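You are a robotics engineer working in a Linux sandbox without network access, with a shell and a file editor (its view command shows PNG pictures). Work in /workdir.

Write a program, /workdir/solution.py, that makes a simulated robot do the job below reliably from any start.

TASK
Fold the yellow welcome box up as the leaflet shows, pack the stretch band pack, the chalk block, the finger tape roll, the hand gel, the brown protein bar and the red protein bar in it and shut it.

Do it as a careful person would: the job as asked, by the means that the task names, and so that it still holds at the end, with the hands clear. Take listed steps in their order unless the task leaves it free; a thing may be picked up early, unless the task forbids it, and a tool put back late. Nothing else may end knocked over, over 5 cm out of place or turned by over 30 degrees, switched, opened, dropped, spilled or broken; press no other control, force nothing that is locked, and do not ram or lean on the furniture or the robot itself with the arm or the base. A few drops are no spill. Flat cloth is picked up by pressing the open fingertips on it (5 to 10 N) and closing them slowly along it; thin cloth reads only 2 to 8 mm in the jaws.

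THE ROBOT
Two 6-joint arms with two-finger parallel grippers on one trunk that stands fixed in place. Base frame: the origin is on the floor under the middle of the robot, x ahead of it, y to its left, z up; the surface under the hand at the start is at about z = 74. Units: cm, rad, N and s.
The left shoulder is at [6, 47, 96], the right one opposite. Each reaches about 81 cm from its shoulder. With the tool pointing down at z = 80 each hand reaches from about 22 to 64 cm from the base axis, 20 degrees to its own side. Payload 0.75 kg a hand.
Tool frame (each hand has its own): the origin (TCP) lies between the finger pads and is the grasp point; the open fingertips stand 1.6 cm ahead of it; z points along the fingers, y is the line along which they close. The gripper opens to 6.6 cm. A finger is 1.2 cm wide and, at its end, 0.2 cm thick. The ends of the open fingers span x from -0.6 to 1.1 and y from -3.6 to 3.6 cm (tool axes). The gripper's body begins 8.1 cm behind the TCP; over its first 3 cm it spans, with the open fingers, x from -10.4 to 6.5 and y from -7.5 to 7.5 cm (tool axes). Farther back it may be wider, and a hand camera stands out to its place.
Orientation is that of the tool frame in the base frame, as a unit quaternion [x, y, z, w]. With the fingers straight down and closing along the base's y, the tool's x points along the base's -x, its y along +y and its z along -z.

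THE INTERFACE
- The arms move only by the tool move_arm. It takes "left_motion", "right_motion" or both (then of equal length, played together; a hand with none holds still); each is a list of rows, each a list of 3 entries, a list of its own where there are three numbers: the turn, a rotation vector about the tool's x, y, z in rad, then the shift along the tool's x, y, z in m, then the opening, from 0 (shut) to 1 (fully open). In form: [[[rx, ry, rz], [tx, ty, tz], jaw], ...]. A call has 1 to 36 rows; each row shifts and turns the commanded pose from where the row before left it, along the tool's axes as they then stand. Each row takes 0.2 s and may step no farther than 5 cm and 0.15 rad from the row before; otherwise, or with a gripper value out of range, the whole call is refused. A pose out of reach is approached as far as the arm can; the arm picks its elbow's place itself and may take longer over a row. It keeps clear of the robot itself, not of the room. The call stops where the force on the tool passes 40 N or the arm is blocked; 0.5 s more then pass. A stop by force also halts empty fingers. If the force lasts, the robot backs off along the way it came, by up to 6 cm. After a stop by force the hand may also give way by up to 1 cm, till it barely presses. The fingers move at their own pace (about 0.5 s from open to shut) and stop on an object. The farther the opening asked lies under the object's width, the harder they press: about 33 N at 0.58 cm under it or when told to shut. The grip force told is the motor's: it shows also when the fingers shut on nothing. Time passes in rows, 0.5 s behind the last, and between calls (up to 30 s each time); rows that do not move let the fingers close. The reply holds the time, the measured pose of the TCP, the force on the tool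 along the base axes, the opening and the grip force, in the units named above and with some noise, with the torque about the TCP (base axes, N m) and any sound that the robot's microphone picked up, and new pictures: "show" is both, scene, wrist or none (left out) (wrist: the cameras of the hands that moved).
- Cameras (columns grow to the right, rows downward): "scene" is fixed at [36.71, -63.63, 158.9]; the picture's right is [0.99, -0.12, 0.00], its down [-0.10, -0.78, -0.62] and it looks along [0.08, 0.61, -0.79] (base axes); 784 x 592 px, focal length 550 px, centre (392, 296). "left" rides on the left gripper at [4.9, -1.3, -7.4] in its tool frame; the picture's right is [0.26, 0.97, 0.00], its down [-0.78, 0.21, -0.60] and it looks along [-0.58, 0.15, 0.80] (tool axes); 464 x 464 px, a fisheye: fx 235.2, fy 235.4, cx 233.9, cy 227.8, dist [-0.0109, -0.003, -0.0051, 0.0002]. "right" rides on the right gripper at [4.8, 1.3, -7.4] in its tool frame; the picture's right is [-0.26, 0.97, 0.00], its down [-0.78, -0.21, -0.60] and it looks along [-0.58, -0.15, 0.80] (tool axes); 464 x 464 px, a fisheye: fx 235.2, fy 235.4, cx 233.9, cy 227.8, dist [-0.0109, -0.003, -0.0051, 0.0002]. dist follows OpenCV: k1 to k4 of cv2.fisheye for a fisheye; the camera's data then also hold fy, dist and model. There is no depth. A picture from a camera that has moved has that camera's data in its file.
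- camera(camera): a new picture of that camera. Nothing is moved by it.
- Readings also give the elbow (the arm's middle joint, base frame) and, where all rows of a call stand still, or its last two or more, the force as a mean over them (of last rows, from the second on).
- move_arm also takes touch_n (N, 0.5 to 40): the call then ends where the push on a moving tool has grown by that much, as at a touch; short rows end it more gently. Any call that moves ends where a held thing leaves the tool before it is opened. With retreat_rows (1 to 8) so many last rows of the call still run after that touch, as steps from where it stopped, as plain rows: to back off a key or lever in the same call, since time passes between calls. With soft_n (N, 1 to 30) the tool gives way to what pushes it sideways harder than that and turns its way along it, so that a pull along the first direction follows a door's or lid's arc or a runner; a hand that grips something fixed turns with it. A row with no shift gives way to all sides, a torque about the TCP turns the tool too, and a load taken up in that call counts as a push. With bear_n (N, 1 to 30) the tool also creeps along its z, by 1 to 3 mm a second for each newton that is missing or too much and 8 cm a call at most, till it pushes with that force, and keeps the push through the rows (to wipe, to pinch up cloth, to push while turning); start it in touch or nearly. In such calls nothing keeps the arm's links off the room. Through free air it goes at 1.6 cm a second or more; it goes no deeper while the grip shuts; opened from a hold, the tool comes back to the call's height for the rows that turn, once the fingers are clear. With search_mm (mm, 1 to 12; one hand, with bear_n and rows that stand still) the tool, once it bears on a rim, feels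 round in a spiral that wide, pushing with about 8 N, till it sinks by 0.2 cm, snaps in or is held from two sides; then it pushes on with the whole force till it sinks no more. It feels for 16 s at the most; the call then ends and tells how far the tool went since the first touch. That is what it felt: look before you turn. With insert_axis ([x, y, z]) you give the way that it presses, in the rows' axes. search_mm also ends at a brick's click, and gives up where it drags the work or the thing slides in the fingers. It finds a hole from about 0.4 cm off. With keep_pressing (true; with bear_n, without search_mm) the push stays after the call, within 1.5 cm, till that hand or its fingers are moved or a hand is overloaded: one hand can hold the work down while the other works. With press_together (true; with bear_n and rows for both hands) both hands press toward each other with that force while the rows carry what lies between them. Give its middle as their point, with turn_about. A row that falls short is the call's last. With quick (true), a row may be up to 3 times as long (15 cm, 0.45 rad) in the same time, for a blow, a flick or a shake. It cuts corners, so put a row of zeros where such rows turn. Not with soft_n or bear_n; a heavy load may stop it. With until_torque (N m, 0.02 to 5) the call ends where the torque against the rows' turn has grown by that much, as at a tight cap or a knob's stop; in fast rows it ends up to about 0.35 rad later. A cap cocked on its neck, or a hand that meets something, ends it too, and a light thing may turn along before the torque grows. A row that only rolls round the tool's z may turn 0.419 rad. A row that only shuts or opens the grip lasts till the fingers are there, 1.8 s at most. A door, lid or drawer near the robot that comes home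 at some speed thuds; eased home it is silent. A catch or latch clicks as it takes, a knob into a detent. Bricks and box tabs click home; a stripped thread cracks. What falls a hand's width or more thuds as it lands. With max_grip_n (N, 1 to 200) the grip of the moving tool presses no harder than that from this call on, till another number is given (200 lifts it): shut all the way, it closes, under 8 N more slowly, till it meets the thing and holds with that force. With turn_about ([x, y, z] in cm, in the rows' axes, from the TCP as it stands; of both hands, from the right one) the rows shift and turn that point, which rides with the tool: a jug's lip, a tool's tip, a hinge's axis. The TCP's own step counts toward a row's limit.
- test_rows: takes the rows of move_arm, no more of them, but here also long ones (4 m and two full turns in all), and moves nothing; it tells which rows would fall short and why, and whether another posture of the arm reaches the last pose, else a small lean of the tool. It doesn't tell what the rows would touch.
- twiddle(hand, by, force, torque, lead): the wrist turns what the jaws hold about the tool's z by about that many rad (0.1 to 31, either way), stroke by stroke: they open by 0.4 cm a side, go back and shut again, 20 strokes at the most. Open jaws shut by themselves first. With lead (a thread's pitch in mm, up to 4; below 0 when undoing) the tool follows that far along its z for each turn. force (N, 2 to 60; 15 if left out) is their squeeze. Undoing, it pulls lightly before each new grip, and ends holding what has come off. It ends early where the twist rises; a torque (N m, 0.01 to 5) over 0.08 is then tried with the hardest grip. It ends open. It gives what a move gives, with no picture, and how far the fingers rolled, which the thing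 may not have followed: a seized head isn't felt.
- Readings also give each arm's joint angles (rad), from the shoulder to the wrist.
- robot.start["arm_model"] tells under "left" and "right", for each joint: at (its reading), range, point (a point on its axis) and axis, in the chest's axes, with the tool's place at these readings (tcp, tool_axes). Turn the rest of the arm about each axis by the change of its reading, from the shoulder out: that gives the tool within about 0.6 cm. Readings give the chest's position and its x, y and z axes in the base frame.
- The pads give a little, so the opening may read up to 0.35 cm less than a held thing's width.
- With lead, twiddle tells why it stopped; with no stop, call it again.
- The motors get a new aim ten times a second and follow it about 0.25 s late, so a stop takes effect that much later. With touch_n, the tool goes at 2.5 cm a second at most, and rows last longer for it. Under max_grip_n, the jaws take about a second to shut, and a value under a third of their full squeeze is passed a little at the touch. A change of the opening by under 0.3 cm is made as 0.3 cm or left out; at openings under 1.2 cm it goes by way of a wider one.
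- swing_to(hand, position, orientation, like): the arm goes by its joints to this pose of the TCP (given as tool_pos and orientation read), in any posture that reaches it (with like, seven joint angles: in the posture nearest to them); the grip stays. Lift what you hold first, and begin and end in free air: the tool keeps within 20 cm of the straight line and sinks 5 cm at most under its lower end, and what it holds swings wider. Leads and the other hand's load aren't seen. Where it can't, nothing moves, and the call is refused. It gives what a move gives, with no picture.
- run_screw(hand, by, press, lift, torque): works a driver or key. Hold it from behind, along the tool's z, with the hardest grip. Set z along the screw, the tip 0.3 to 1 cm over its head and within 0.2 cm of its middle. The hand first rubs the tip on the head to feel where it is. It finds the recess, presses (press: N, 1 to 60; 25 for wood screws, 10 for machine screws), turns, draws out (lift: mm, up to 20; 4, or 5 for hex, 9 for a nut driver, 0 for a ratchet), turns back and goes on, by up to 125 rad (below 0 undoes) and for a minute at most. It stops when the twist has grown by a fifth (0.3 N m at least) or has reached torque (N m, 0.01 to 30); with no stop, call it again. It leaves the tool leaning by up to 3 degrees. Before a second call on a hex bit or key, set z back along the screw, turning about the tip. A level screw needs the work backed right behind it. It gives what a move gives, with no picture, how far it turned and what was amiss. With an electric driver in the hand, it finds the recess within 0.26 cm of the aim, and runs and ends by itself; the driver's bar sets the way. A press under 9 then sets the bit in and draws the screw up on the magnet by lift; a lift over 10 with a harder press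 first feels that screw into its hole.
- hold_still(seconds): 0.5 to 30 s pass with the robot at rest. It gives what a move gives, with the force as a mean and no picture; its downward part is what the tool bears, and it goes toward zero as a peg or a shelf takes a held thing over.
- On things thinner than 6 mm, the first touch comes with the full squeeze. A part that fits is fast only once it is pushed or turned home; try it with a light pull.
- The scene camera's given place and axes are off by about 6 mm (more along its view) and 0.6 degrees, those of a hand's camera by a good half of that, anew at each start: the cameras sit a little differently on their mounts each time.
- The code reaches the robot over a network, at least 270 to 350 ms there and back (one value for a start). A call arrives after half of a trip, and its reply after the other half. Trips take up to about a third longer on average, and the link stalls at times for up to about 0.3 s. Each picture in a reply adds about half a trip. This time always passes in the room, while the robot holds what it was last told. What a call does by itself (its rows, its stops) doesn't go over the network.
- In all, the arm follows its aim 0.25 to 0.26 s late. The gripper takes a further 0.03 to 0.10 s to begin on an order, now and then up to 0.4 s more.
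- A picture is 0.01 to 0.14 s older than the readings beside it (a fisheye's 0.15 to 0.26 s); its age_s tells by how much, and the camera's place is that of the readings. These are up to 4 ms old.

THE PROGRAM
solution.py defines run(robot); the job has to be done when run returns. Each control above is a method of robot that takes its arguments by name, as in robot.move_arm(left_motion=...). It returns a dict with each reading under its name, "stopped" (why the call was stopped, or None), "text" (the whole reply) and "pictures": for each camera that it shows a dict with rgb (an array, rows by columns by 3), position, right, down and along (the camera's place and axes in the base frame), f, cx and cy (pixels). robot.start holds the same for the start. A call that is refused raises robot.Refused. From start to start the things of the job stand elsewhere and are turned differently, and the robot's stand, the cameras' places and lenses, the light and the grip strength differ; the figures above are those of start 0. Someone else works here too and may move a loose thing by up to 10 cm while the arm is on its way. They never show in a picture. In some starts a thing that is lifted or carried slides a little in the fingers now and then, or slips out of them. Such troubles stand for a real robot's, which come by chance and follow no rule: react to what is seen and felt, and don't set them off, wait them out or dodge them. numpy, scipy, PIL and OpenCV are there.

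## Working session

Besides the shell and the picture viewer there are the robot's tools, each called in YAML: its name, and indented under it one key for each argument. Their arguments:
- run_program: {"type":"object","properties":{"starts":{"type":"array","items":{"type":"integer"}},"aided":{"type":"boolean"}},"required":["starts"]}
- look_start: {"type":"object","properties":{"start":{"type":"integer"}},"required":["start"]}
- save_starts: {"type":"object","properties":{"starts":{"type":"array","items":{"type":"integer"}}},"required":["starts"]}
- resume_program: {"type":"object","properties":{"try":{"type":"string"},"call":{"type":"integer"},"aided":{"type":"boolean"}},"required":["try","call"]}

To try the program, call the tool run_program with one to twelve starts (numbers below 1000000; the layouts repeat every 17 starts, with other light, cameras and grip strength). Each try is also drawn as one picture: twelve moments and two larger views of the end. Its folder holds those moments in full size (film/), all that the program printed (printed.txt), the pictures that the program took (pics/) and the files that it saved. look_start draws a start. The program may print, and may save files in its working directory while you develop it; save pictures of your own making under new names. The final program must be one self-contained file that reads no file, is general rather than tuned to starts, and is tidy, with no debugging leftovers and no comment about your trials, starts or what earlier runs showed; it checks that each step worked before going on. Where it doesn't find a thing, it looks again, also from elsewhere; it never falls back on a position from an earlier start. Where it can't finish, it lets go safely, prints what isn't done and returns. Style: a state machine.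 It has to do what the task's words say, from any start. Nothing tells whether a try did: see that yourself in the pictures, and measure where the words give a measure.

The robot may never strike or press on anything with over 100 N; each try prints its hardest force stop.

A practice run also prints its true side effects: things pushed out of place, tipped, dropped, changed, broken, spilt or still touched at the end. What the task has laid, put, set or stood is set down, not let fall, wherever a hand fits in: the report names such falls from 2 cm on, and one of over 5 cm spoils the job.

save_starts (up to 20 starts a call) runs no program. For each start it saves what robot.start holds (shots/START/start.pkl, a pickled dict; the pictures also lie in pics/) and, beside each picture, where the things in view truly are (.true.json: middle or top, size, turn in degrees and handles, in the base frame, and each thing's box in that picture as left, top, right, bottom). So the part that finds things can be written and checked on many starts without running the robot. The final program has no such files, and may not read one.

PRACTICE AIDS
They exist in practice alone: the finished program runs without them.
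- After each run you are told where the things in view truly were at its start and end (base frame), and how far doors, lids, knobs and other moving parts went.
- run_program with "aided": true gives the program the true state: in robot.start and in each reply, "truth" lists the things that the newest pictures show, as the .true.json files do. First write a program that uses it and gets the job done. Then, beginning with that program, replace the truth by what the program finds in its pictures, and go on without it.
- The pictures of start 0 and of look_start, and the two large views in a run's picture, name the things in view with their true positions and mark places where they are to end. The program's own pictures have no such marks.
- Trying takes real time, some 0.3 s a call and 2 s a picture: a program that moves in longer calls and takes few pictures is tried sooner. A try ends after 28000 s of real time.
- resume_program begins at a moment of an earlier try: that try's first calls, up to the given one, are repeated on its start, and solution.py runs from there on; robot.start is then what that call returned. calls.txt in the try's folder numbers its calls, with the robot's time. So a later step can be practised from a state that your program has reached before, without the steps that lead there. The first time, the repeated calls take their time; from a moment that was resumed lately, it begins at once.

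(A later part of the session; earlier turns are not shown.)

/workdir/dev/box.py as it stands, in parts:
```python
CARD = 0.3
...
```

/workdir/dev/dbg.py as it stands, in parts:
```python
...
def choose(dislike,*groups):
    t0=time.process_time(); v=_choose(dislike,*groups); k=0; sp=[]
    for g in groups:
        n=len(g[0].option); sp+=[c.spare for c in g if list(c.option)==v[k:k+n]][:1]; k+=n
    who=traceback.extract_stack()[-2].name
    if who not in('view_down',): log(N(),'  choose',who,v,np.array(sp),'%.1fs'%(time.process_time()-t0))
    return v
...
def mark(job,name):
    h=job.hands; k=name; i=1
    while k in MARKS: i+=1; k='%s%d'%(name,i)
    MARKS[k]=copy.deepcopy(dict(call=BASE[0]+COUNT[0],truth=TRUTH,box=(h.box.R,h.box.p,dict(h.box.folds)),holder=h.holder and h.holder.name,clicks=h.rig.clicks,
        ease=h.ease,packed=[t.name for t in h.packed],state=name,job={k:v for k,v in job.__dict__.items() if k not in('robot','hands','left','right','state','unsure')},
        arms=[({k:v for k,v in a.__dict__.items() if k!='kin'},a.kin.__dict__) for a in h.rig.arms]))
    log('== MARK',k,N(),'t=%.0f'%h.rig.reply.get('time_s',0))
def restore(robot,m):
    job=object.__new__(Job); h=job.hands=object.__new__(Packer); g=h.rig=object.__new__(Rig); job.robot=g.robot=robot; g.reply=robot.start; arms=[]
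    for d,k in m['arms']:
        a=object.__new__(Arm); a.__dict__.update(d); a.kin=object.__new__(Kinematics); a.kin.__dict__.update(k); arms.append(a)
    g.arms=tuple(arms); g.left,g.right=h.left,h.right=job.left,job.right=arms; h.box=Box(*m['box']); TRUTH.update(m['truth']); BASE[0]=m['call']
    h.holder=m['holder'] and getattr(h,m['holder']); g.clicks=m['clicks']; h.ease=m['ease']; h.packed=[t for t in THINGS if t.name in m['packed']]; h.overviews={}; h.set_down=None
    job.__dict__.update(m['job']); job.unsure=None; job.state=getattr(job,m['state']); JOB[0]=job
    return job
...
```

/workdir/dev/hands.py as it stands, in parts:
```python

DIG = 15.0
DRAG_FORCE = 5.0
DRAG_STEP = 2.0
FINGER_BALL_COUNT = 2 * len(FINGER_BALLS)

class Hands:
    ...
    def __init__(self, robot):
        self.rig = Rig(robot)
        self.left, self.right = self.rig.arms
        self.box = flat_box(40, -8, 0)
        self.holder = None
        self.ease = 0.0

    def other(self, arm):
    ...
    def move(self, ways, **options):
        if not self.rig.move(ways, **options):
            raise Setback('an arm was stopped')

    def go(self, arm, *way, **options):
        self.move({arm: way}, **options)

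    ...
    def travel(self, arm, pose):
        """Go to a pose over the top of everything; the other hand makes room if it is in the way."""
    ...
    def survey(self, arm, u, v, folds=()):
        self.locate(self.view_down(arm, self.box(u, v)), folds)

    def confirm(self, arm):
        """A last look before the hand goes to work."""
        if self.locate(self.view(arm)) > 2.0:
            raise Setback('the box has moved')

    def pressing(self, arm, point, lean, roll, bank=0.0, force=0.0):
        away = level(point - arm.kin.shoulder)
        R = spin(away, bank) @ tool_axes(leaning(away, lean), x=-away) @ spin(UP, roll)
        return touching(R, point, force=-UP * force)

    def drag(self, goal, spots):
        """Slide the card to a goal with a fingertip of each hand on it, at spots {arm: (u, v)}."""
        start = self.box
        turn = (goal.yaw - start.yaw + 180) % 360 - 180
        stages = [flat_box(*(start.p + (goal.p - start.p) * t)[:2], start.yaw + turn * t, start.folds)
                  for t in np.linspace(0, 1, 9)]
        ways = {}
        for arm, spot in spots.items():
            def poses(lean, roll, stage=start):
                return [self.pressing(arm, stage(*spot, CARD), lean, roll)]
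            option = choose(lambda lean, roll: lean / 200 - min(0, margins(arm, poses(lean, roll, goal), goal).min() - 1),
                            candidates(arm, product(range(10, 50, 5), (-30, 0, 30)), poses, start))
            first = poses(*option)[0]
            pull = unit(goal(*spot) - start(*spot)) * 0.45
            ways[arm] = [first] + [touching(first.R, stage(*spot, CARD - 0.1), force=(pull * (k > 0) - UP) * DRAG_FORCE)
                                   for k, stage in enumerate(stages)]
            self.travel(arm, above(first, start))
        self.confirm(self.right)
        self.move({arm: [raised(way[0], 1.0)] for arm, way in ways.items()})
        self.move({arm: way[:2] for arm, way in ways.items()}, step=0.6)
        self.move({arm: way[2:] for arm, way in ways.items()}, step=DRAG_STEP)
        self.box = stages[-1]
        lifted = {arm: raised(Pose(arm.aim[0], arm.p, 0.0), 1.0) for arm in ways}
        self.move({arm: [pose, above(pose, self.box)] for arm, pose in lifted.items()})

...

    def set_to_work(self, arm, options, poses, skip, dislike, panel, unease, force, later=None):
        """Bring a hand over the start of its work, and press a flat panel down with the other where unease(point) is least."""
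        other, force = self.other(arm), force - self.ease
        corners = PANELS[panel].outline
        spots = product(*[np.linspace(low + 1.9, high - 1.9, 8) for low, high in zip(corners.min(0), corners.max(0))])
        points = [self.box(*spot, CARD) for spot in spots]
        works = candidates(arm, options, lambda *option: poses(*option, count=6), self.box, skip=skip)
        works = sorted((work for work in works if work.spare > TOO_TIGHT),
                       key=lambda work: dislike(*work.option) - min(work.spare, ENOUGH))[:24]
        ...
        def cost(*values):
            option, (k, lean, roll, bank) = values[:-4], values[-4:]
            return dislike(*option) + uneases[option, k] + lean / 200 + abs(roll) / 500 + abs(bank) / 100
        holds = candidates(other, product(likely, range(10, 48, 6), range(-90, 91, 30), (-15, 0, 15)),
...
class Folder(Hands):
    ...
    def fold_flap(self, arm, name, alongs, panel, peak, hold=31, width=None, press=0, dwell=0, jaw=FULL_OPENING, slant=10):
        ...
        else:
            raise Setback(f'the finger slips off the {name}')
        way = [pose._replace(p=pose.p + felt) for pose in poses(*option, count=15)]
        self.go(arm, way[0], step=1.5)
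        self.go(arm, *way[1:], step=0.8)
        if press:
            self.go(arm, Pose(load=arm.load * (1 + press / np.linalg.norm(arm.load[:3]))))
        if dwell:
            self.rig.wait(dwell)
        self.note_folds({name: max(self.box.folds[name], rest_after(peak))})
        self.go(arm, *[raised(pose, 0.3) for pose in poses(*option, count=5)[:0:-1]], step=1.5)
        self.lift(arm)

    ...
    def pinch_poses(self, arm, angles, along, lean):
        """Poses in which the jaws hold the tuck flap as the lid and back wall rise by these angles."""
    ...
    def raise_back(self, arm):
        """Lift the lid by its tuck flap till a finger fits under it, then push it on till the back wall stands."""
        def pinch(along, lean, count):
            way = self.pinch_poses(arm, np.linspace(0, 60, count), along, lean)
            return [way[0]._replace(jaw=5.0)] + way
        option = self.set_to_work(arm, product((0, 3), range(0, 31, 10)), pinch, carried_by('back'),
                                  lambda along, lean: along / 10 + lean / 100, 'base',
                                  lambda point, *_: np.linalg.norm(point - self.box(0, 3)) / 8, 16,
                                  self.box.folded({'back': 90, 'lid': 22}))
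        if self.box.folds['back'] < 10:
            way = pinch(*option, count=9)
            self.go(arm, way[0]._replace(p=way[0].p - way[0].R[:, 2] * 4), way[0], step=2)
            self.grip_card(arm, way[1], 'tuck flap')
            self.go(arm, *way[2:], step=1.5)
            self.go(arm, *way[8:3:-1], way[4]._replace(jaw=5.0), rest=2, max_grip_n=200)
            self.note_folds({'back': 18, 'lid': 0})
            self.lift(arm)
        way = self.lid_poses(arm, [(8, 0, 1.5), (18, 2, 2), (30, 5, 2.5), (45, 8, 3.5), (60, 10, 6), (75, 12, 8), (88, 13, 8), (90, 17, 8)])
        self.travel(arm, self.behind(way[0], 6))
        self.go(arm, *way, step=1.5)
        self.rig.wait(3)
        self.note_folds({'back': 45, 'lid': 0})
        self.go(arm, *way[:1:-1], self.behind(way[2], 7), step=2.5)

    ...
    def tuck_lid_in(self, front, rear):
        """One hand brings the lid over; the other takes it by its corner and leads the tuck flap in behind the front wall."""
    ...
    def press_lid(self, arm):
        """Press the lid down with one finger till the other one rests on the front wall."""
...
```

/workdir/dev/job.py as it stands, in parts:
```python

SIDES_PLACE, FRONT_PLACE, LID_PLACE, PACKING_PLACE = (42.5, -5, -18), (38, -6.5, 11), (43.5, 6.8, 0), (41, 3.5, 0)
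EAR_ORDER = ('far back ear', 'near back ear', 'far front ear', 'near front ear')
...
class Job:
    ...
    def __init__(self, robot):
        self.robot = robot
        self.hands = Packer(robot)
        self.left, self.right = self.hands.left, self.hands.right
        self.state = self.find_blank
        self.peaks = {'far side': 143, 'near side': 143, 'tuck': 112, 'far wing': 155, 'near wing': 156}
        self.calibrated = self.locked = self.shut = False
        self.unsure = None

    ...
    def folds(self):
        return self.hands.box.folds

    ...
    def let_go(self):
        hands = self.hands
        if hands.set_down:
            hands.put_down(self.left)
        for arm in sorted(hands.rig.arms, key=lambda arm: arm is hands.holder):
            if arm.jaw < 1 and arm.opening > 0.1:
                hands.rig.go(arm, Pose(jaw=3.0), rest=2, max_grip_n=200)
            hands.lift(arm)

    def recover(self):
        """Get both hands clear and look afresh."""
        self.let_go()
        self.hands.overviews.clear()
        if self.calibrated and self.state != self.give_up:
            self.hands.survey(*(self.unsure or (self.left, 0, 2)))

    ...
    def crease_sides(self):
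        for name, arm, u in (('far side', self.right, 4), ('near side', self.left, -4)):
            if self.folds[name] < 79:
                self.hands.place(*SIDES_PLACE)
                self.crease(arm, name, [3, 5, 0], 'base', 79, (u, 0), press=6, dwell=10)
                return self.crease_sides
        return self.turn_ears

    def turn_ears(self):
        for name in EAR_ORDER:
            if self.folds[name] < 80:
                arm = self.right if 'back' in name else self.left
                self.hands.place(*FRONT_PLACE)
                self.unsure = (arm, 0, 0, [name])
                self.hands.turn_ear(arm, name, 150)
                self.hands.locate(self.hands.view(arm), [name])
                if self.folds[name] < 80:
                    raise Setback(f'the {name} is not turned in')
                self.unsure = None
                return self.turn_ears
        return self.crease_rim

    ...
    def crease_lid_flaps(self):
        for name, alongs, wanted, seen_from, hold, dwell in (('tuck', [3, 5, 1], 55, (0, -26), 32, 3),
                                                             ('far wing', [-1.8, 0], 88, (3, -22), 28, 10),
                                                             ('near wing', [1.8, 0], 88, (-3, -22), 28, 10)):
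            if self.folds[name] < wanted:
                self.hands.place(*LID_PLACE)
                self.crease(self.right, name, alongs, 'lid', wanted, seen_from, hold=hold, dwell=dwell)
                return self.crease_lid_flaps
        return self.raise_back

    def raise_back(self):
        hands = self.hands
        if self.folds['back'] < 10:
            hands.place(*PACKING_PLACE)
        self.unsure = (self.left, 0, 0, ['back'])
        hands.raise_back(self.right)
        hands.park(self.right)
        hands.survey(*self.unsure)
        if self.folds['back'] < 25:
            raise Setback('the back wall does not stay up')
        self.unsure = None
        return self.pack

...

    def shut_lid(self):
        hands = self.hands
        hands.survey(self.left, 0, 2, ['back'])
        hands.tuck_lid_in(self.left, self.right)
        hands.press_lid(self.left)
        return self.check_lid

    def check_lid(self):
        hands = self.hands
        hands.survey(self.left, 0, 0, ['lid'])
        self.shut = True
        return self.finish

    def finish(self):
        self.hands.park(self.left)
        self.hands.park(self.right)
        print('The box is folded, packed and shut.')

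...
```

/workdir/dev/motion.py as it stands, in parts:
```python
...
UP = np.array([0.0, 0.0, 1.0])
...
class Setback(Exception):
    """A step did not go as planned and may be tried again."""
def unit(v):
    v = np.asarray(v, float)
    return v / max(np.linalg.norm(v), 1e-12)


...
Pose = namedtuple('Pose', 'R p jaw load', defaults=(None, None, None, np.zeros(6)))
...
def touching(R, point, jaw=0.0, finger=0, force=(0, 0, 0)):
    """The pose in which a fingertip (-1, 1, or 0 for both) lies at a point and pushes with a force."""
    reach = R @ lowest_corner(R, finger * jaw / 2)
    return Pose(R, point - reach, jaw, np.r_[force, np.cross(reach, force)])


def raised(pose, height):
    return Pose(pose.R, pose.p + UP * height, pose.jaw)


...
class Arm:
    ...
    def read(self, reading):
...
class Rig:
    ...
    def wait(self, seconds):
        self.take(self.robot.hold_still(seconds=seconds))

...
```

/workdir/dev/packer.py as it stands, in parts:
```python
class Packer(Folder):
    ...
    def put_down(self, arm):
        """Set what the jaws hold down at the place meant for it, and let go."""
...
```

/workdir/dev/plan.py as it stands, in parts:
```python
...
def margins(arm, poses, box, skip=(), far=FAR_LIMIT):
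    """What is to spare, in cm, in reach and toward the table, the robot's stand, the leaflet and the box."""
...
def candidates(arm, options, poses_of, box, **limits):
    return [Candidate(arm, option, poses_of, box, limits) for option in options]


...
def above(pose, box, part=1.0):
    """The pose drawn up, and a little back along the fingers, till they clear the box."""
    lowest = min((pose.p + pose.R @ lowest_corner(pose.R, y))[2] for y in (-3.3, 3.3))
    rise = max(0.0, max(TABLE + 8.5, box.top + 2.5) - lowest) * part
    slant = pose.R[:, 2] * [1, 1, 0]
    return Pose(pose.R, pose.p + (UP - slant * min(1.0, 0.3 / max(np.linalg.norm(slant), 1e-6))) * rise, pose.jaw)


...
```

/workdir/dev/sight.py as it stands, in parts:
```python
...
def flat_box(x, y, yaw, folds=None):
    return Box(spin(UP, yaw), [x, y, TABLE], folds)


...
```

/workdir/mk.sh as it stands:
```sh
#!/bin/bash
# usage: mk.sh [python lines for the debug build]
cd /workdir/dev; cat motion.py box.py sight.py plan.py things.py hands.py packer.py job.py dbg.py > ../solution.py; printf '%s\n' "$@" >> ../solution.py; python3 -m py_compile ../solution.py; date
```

```bash
cd /workdir && python3 - <<'E'
p='dev/hands.py'; s=open(p).read()
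a=s.index("    def drag(self, goal, spots):"); b=s.index("    def set_to_work(")
s=s[:a]+'''    def drag(self, goal, spots, traction):
        """Slide the card to a goal with a fingertip of each hand on it, at spots {arm: (u, v)}.

        The card follows only a share {arm: traction} of a finger's way, so the fingers go farther. Gives the shares found."""
        start = self.box
        turn = (goal.yaw - start.yaw + 180) % 360 - 180
        ways, tracks = {}, {}
        for arm, spot in spots.items():
            shift = goal(*spot) - start(*spot)
            slip = unit(shift) * min(np.linalg.norm(shift) * (1 / traction[arm] - 1) + 0.3, 6.0)
            tracks[arm] = track = [flat_box(*(start.p + (goal.p - start.p) * t)[:2], start.yaw + turn * t)(*spot, CARD)
                                   + slip * (t - 0.5) for t in np.linspace(0, 1, 9)]

            def poses(lean, roll, k=0):
                return [self.pressing(arm, track[k], lean, roll)]
            option = choose(lambda lean, roll: lean / 200 - min(0, margins(arm, poses(lean, roll, -1), goal).min() - 1),
                            candidates(arm, product(range(10, 41, 5), (-30, 0, 30)), poses, start))
            first = poses(*option)[0]
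            ways[arm] = [first] + [touching(first.R, point - UP * 0.1, force=unit(shift) * 4.5 * (k > 0) - UP * 9)
                                   for k, point in enumerate(track)]
            self.travel(arm, above(first, start))
        self.confirm(self.right)
        self.move({arm: [raised(way[0], 1.0)] for arm, way in ways.items()})
        self.move({arm: way[:2] for arm, way in ways.items()}, step=0.6)
        self.move({arm: way[2:] for arm, way in ways.items()}, step=2.0)
        self.box = goal
        lifted = {arm: raised(Pose(arm.aim[0], arm.p, 0.0), 1.0) for arm in ways}
        self.move({arm: [pose, above(pose, self.box)] for arm, pose in lifted.items()})
        self.survey(self.right, 0, -14)
        strokes = {arm: track[-1] - track[0] for arm, track in tracks.items()}
        return {arm: np.clip(((self.box(*spots[arm]) - start(*spots[arm])) @ stroke + 3 * traction[arm]) / (stroke @ stroke + 3), 0.4, 0.9)
                for arm, stroke in strokes.items()}

    def place(self, place):
        """Bring the card to a place (x, y, yaw) on the table, unless it lies there."""
        x, y, yaw = place
        spots = {self.left: (0, 0) if self.box.folds['front'] > 10 else (-2, 12), self.right: (0, -22)}
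        traction = dict.fromkeys(spots, 0.75)
        for slack in (1.8 if place == self.placed else 1.0, 0.9, 1.0, 1.2, 1.5, 2.0):
            if np.linalg.norm(self.box.p[:2] - [x, y]) < slack and abs(self.box.yaw - yaw) < 2.5 * slack:
                self.placed = place
                return
            if slack < 2.0:
                traction = self.drag(flat_box(x, y, yaw, self.box.folds), spots, traction)
        raise Setback('the card does not slide to its place')

'''+s[b:]
s=s.replace("DIG = 15.0\nDRAG_FORCE = 5.0\nDRAG_STEP = 2.0\n","DIG = 15.0\n")
s=s.replace("        self.holder = None\n        self.ease = 0.0\n","        self.holder = self.placed = None\n        self.ease = 0.0\n")
s=s.replace("uneases[option, k] + lean / 200 + abs(roll) / 500","uneases[option, k] + lean / 200 + 0.5 * (lean > 40) + abs(roll) / 500")
s=s.replace("way = self.pinch_poses(arm, np.linspace(0, 60, count), along, lean)","way = self.pinch_poses(arm, np.linspace(0, 64, count), along, lean)")
s=s.replace("if self.box.folds['back'] < 10:\n            way = pinch","if self.box.folds['back'] < 12:\n            way = pinch")
s=s.replace("[(8, 0, 1.5), (18, 2, 2), (30, 5, 2.5),","[(10, 0, 1), (20, 2, 1.5), (30, 5, 2.5),")
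open(p,'w').write(s)
p='dev/job.py'; s=open(p).read()
s=s.replace("SIDES_PLACE, FRONT_PLACE, LID_PLACE, PACKING_PLACE = (42.5, -5, -18), (38, -6.5, 11), (43.5, 6.8, 0), (41, 3.5, 0)",
"SIDES_PLACE, FRONT_PLACE, PACKING_PLACE = (42.5, -5, -18), (38, -6.5, 11), (41, 3.5, 0)\nFAR_WING_PLACE, NEAR_WING_PLACE = (42, 7, -3), (43.5, 7.6, 3.5)")
s=s.replace("place(*SIDES_PLACE)","place(SIDES_PLACE)").replace("place(*FRONT_PLACE)","place(FRONT_PLACE)").replace("place(*PACKING_PLACE)","place(PACKING_PLACE)")
s=s.replace("self.hands.place(*LID_PLACE)","self.hands.place(NEAR_WING_PLACE if name == 'near wing' else FAR_WING_PLACE)")
s=s.replace("        self.hands.overviews.clear()\n","        self.hands.overviews.clear()\n        self.hands.placed = None\n")
s=s.replace("""        if hands.set_down:
            hands.put_down(self.left)""","""        if hands.set_down:
            hands.rig.go(self.left, Pose(jaw=0.0), rest=3)
            hands.put_down(self.left)""")
s=s.replace("if self.folds['back'] < 10:\n            hands.place","if self.folds['back'] < 12:\n            hands.place")
open(p,'w').write(s)
p='dev/dbg.py'; s=open(p).read()
s=s.replace("ease=h.ease,","ease=h.ease,placed=h.placed,").replace("h.ease=m['ease'];","h.ease=m['ease']; h.placed=m.get('placed');")
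open(p,'w').write(s)
E
./mk.sh "RESUME=('059_start24','raise_back')"
```

```text
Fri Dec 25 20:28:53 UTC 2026
```

resume_program:
  try: "059_start24"
  call: 303
  aided: true

```text
start 24: the program ran to its end; ended at 1127 s after 166 calls; force stops 0; side effects: none; picture: runs/063_start24/film.png
truly, at the start (base frame, cm): yellow welcome box middle [43.3, -2.3, 74.1], turned -161.0 degrees; stretch band pack middle [45.7, 35.3, 75.0], turned -3.0 degrees; yellow welcome box inside top [43.4, -2.5, 74.3], turned -161.0 degrees; chalk block middle [46.3, 26.9, 75.1], turned -69.0 degrees; finger tape roll middle [57.0, 33.7, 75.2], turned -85.0 degrees; hand gel middle [55.7, 24.5, 75.0], turned -15.0 degrees; brown protein bar middle [32.2, 24.2, 74.9], turned -3.0 degrees; red protein bar middle [33.2, 32.2, 74.9], turned 8.0 degrees; yellow welcome box right front ear middle [27.0, 3.9, 74.1], turned to -0.0 degrees (shut 90.0, open 0.0); star collar middle [45.5, 46.0, 74.9], turned -56.0 degrees; yellow welcome box right side middle [30.7, -6.7, 74.1], turned to 0.0 degrees (shut 90.0, open 0.0); dumbbell bar middle [36.5, 52.0, 76.1], turned 89.0 degrees; small yellow plate middle [56.5, 40.5, 78.6], turned 0.0 degrees; medium green plate middle [56.5, 44.9, 79.6], turned 0.0 degrees; yellow welcome box inner wall middle [37.6, 14.3, 74.1], turned to -0.0 degrees (shut 90.0, open 0.0); yellow welcome box front wall middle [39.6, 8.5, 74.1], turned to -0.0 degrees (shut 90.0, open 0.0)
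truly, at the end (base frame, cm): yellow welcome box inside top [41.7, 5.2, 74.3], turned 179.0 degrees; yellow welcome box wall top middle [41.8, 13.7, 79.7], turned to 86.0 degrees (shut 90.0, open 0.0); yellow welcome box front wall middle [41.8, 14.1, 76.9], turned to 89.5 degrees (shut 90.0, open 0.0); yellow welcome box inner wall middle [41.8, 13.3, 77.0], turned to 93.2 degrees (shut 90.0, open 0.0); yellow welcome box lid flap middle [41.8, 12.9, 77.0], turned to 86.3 degrees (shut 90.0, open 0.0); dumbbell bar middle [36.5, 52.0, 76.1], turned 89.0 degrees; yellow welcome box right side middle [31.0, 5.5, 76.9], turned to 89.6 degrees (shut 90.0, open 0.0); yellow welcome box right lid wing middle [31.6, 5.1, 77.3], turned to 93.9 degrees (shut 90.0, open 0.0); large red plate middle [56.5, 49.3, 80.3], turned 0.0 degrees; yellow welcome box lid middle [41.7, 4.7, 79.5], turned to 93.5 degrees (shut 90.0, open 0.0); yellow welcome box right back ear middle [33.8, -2.9, 76.9], turned to 89.5 degrees (shut 90.0, open 0.0); large red plate middle [56.5, 53.7, 80.3], turned 0.0 degrees; yellow welcome box back wall middle [41.5, -3.4, 76.9], turned to 87.8 degrees (shut 90.0, open 0.0); yellow welcome box left lid wing middle [51.8, 4.8, 77.3], turned to 91.2 degrees (shut 90.0, open 0.0); yellow welcome box left side middle [52.3, 5.2, 76.9], turned to 89.6 degrees (shut 90.0, open 0.0); medium green plate middle [56.5, 58.1, 79.6], turned 0.0 degrees
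truly, parts that move: yellow welcome box right front ear turns from 90 (shut) to 0 (open) degrees: -0 at the start, -0 to 89.6 on the way, 89.6 at the end; yellow welcome box right side turns from 90 (shut) to 0 (open) degrees: 0 at the start, 0 to 89.6 on the way, 89.6 at the end; yellow welcome box inner wall turns from 90 (shut) to 0 (open) degrees: -0 at the start, -0 to 93.2 on the way, 93.2 at the end; yellow welcome box front wall turns from 90 (shut) to 0 (open) degrees: -0 at the start, -0 to 89.5 on the way, 89.5 at the end; yellow welcome box lid turns from 90 (shut) to 0 (open) degrees: 0 at the start, -0.9 to 93.5 on the way, 93.5 at the end; yellow welcome box right lid wing turns from 90 (shut) to 0 (open) degrees: 95.2 at the start, 93.9 to 95.2 on the way, 93.9 at the end; yellow welcome box left lid wing turns from 90 (shut) to 0 (open) degrees: 92.5 at the start, 91.2 to 92.5 on the way, 91.2 at the end; yellow welcome box back wall turns from 90 (shut) to 0 (open) degrees: -0 at the start, -0 to 90.4 on the way, 87.8 at the end
#469 The box is folded, packed and shut.
```

```bash
cd /workdir && grep -vE 'lower|put_down| I ' runs/063*/dbg.txt | cut -c1-160
```

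```text
== MARK raise_back #303 t=775
#303   choose drag [10, -30] [1.86] 0.0s
#304   choose drag [10, -30] [3.74] 0.0s
#306   V [43.47  6.85] 0.6 q 0.74 {} T 43.8 6.7 0/0 fs=89 front=90 inner=93 nfe=90 nw=95 rim=86 tuck=68
#307 drag l d [-0.11  0.17 -0.14] F [-6.  7.  2.] op 0.00 r d [ 0.22 -0.01  0.11] F [-5. -5.  2.] op 0.00 
#308 drag l d [0.01 0.02 0.14] F [ 0.  1. 15.] op 0.00 r d [0.38 0.1  0.19] F [-3. -2. 14.] op 0.00 
#309 drag l d [0.13 0.19 0.21] F [-0.  9. 13.] op 0.00 r d [-0.01 -0.24  0.21] F [5. 6. 7.] op 0.00 
#310 drag l d [ 0.18  0.16 -0.13] F [ 6. -8. -2.] op 0.00 r d [ 0.26  0.16 -0.06] F [ 4.  4. -2.] op 0.00 
#313   V [40.55  2.6 ] -0.6 q 0.89 {} T 40.4 2.4 -1/0 fbe=89 fs=89 fw=92 nbe=89 ns=89 rim=86
#313   choose drag [10, -30] [2.14] 0.0s
#315   choose drag [10, -30] [3.49] 0.0s
#317   V [40.18  2.46] -0.4 q 0.8 {} T 40.4 2.4 -1/0 fs=89 front=90 inner=93 nfe=90 ns=89 nw=95 rim=86 tuck=68
#318 drag l d [-0.35  0.01 -0.08] F [-6.  9.  3.] op 0.00 r d [ 0.05 -0.07  0.07] F [-5. -3.  2.] op 0.00 
#319 drag l d [-0.22 -0.2   0.18] F [ 0. -2. 15.] op 0.00 r d [ 0.2  -0.06  0.19] F [-5. -4. 15.] op 0.00 
#320 drag l d [0.23 0.54 0.17] F [  3. -10.   7.] op 0.00 r d [0.25 0.29 0.18] F [-5. -7. 10.] op 0.00 
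#321 drag l d [ 0.16  0.26 -0.13] F [ 7. -9. -2.] op 0.00 r d [ 0.12  0.25 -0.18] F [ 5.  5. -2.] op 0.00 
#323   V [41.37  4.1 ] 0.2 q 0.96 {} T 41.6 4.1 -1/0 fbe=89 fs=89 front=90 inner=93 nfe=90 ns=89 rim=86
#323   choose set_to_work [3, 10, 37, 16, -90, 0] [0.19 0.2 ] 1.7s
#326 set_to_work l d [0.34 0.07 0.21] F [ 0. -0.  9.] op 0.00 
#327 set_to_work l d [0.34 0.06 0.18] F [ 4. -4. 17.] op 0.00 
#328   V [41.84  4.26] -0.2 q 0.85 {} T 41.6 4.1 -1/0 ffe=90 fs=89 front=90 inner=93 nfe=90 ns=89 rim=86 tuck=68
#329 raise_back r d [0.31 0.08 0.16] F [-4. -2.  2.] op 4.99 
#330 grip_card r d [0.48 0.06 0.09] F [-3. -2.  3.] op 0.20 
#331 raise_back r d [ 0.48 -0.21  0.09] F [ -7. -12.  -0.] op 0.20 
#332 raise_back r d [ 0.25 -0.02 -0.09] F [ 5.  5. -2.] op 4.95 
#335 raise_back r d [ 0.28 -0.23 -0.01] F [-5. -7.  2.] op 0.00 
#337 raise_back r d [ 0.26 -0.11 -0.06] F [ 4.  1. -4.] op 0.00 
#341   V [41.51  4.72] -1.9 q 0.78 0.82 {'back': 44} T 41.5 4.2 -1/0 back=39 fbe=90 ffe=90 fs=89 front=90 inner=93 nbe=90 rim=86 tuck=68
== MARK pack #341 t=876
#345   choose carry [180, 0, 10] [0.28] 0.0s
#352 carry l d [0.3  0.   0.07] F [-4.  1.  2.] op 4.52 
#354   V [41.58  4.55] -1.5 q 0.72 {} T 41.5 4.2 -1/0 back=39 front=90 inner=93 nbe=90 nfe=90 ns=89 rim=86 tuck=68
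== MARK pack2 #361 t=910
#363   choose carry [270, 0, 30] [0.06] 0.1s
#370 carry l d [ 0.19 -0.11  0.3 ] F [-4.  1.  3.] op 5.15 
#372   V [41.59  4.47] -3.3 q 0.65 {} T 41.8 3.9 -1/0 back=38 fbe=90 ffe=90 fs=89 front=90 inner=93 nbe=90 rim=86 tuck=68
== MARK pack3 #379 t=944
#383   choose carry [195, 0, 10] [0.04] 0.5s
#388 carry l d [ 0.06 -0.07 -0.1 ] F [-6.  2.  2.] op 5.03 
#390   V [41.53  4.23] -0.9 q 0.78 {} T 41.9 3.9 -1/0 ffe=90 fs=89 front=90 inner=93 nbe=90 nfe=90 ns=89 rim=86 tuck=68
== MARK pack4 #396 t=977
#398   choose carry [180, 0, 10] [-0.11] 0.0s
#404 carry l d [ 0.29  0.1  -0.12] F [-7.  3.  2.] op 3.35 
#406   V [41.62  4.36] -2.1 q 0.75 {} T 41.9 3.9 -1/0 fbe=90 ffe=90 fs=89 front=90 inner=93 nfe=90 rim=86 tuck=68
== MARK pack5 #413 t=1006
#415   choose carry [180, 0, 10] [2.12] 0.0s
#421 carry l d [ 0.27 -0.08 -0.03] F [-2.  2.  2.] op 3.08 
#423   V [41.73  4.1 ] -3.4 q 0.79 {} T 41.9 3.9 -1/0 back=38 fbe=90 fs=89 front=90 inner=93 nbe=90 ns=89 rim=86
== MARK pack6 #430 t=1035
#432   choose carry [0, 0, 10] [1.41] 0.0s
#439 carry l d [0.31 0.07 0.02] F [-3.  2.  2.] op 3.08 
#441   V [41.49  4.27] -2.1 q 0.81 {} T 41.9 3.9 -1/0 ffe=90 fs=89 front=90 inner=93 nfe=90 ns=89 rim=86 tuck=68
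== MARK pack7 #448 t=1066
== MARK shut_lid #448 t=1066
#450   V [41.76  4.3 ] -1.0 q 0.82 0.9 {'back': 40} T 41.9 3.9 -1/0 back=38 fbe=90 ffe=90 fs=89 front=90 inner=93 rim=86 tuck=68
#452   V [41.28  4.63] -0.8 q 0.7 {} T 41.9 3.9 -1/0 ffe=90 fs=89 front=90 inner=93 nfe=90 ns=89 rim=86 tuck=68
#453 tuck_lid_in l d [-0.01 -0.03 -0.12] F [-5.  3.  4.] op 6.55 
#455 tuck_lid_in r d [ 0.19 -0.07  0.02] F [-3. -5.  4.] op 0.00 
#456 tuck_lid_in l d [-0.06  0.18 -0.24] F [-6.  7. -1.] op 4.95 
#457 tuck_lid_in l d [-0.04  0.2  -0.19] F [ 0. -2.  2.] op 4.56 
#458 tuck_lid_in r d [-0.04  0.28  0.18] F [-5. -4.  3.] op 6.59 
#459 tuck_lid_in r d [ 0.48 -0.3  -0.15] F [-4. -6.  2.] op 6.59 
#460 tuck_lid_in l d [ 0.1   0.17 -0.16] F [ 0. -1. -4.] op 4.02 
#461 tuck_lid_in r d [ 0.37 -0.03  0.17] F [ 5.  3. -5.] op 6.59 
#463 press_lid l d [ 0.08 -0.01  0.04] F [ 2. -1.  3.] op 3.00 
#464 press_lid l d [-0.05  0.14 -0.48] F [ 4. -2.  7.] op 2.96 
== MARK check_lid #465 t=1114
#467   V [41.54  5.65] -0.4 q 0.76 0.84 {'lid': 92} T 41.7 5.4 -1/0 back=88 fbe=90 fs=90 fw=91 inner=93 lid=94 nbe=90 rim=86 tuck=86
== MARK finish #467 t=1118
!! #469 The box is folded, packed and shut.
```

```bash
cd /workdir && python3 - <<'E'
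p='dev/hands.py'; s=open(p).read()
s=s.replace("        traction = dict.fromkeys(spots, 0.75)\n","""        turning = abs(self.box.yaw - yaw) * 0.3 / max(np.linalg.norm(self.box.p[:2] - [x, y]), 1)
        traction = dict.fromkeys(spots, np.interp(turning, (0, 1), (0.97, 0.68)))
""").replace("(stroke @ stroke + 3), 0.4, 0.9)","(stroke @ stroke + 3), 0.4, 1)").replace("(1 / traction[arm] - 1) + 0.3, 6.0)","(1 / traction[arm] - 1) + 0.15, 6.0)")
open(p,'w').write(s)
p='dev/job.py'; s=open(p).read()
a=s.index("    def shut_lid(self):"); b=s.index("    def finish(self):")
s=s[:a]+'''    def shut_lid(self):
        hands = self.hands
        self.unsure = (self.left, 0, 3, ['back', 'lid', 'back', 'lid'])
        if self.folds['lid'] < 5:
            hands.survey(self.left, 0, 2, ['back'])
        if self.folds['back'] + self.folds['lid'] < 160:
            hands.tuck_lid_in(self.left, self.right)
        hands.press_lid(self.left)
        self.rig.wait(5)
        hands.survey(*self.unsure)
        if self.folds['back'] + self.folds['lid'] < 175:
            raise Setback('the lid does not stay shut')
        return self.finish

'''.replace('self.rig.wait','hands.rig.wait')+s[b:]
s=s.replace("self.calibrated = self.locked = self.shut = False","self.calibrated = self.locked = False")
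open(p,'w').write(s)
E
./mk.sh
```

```text
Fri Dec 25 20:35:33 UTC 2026
```

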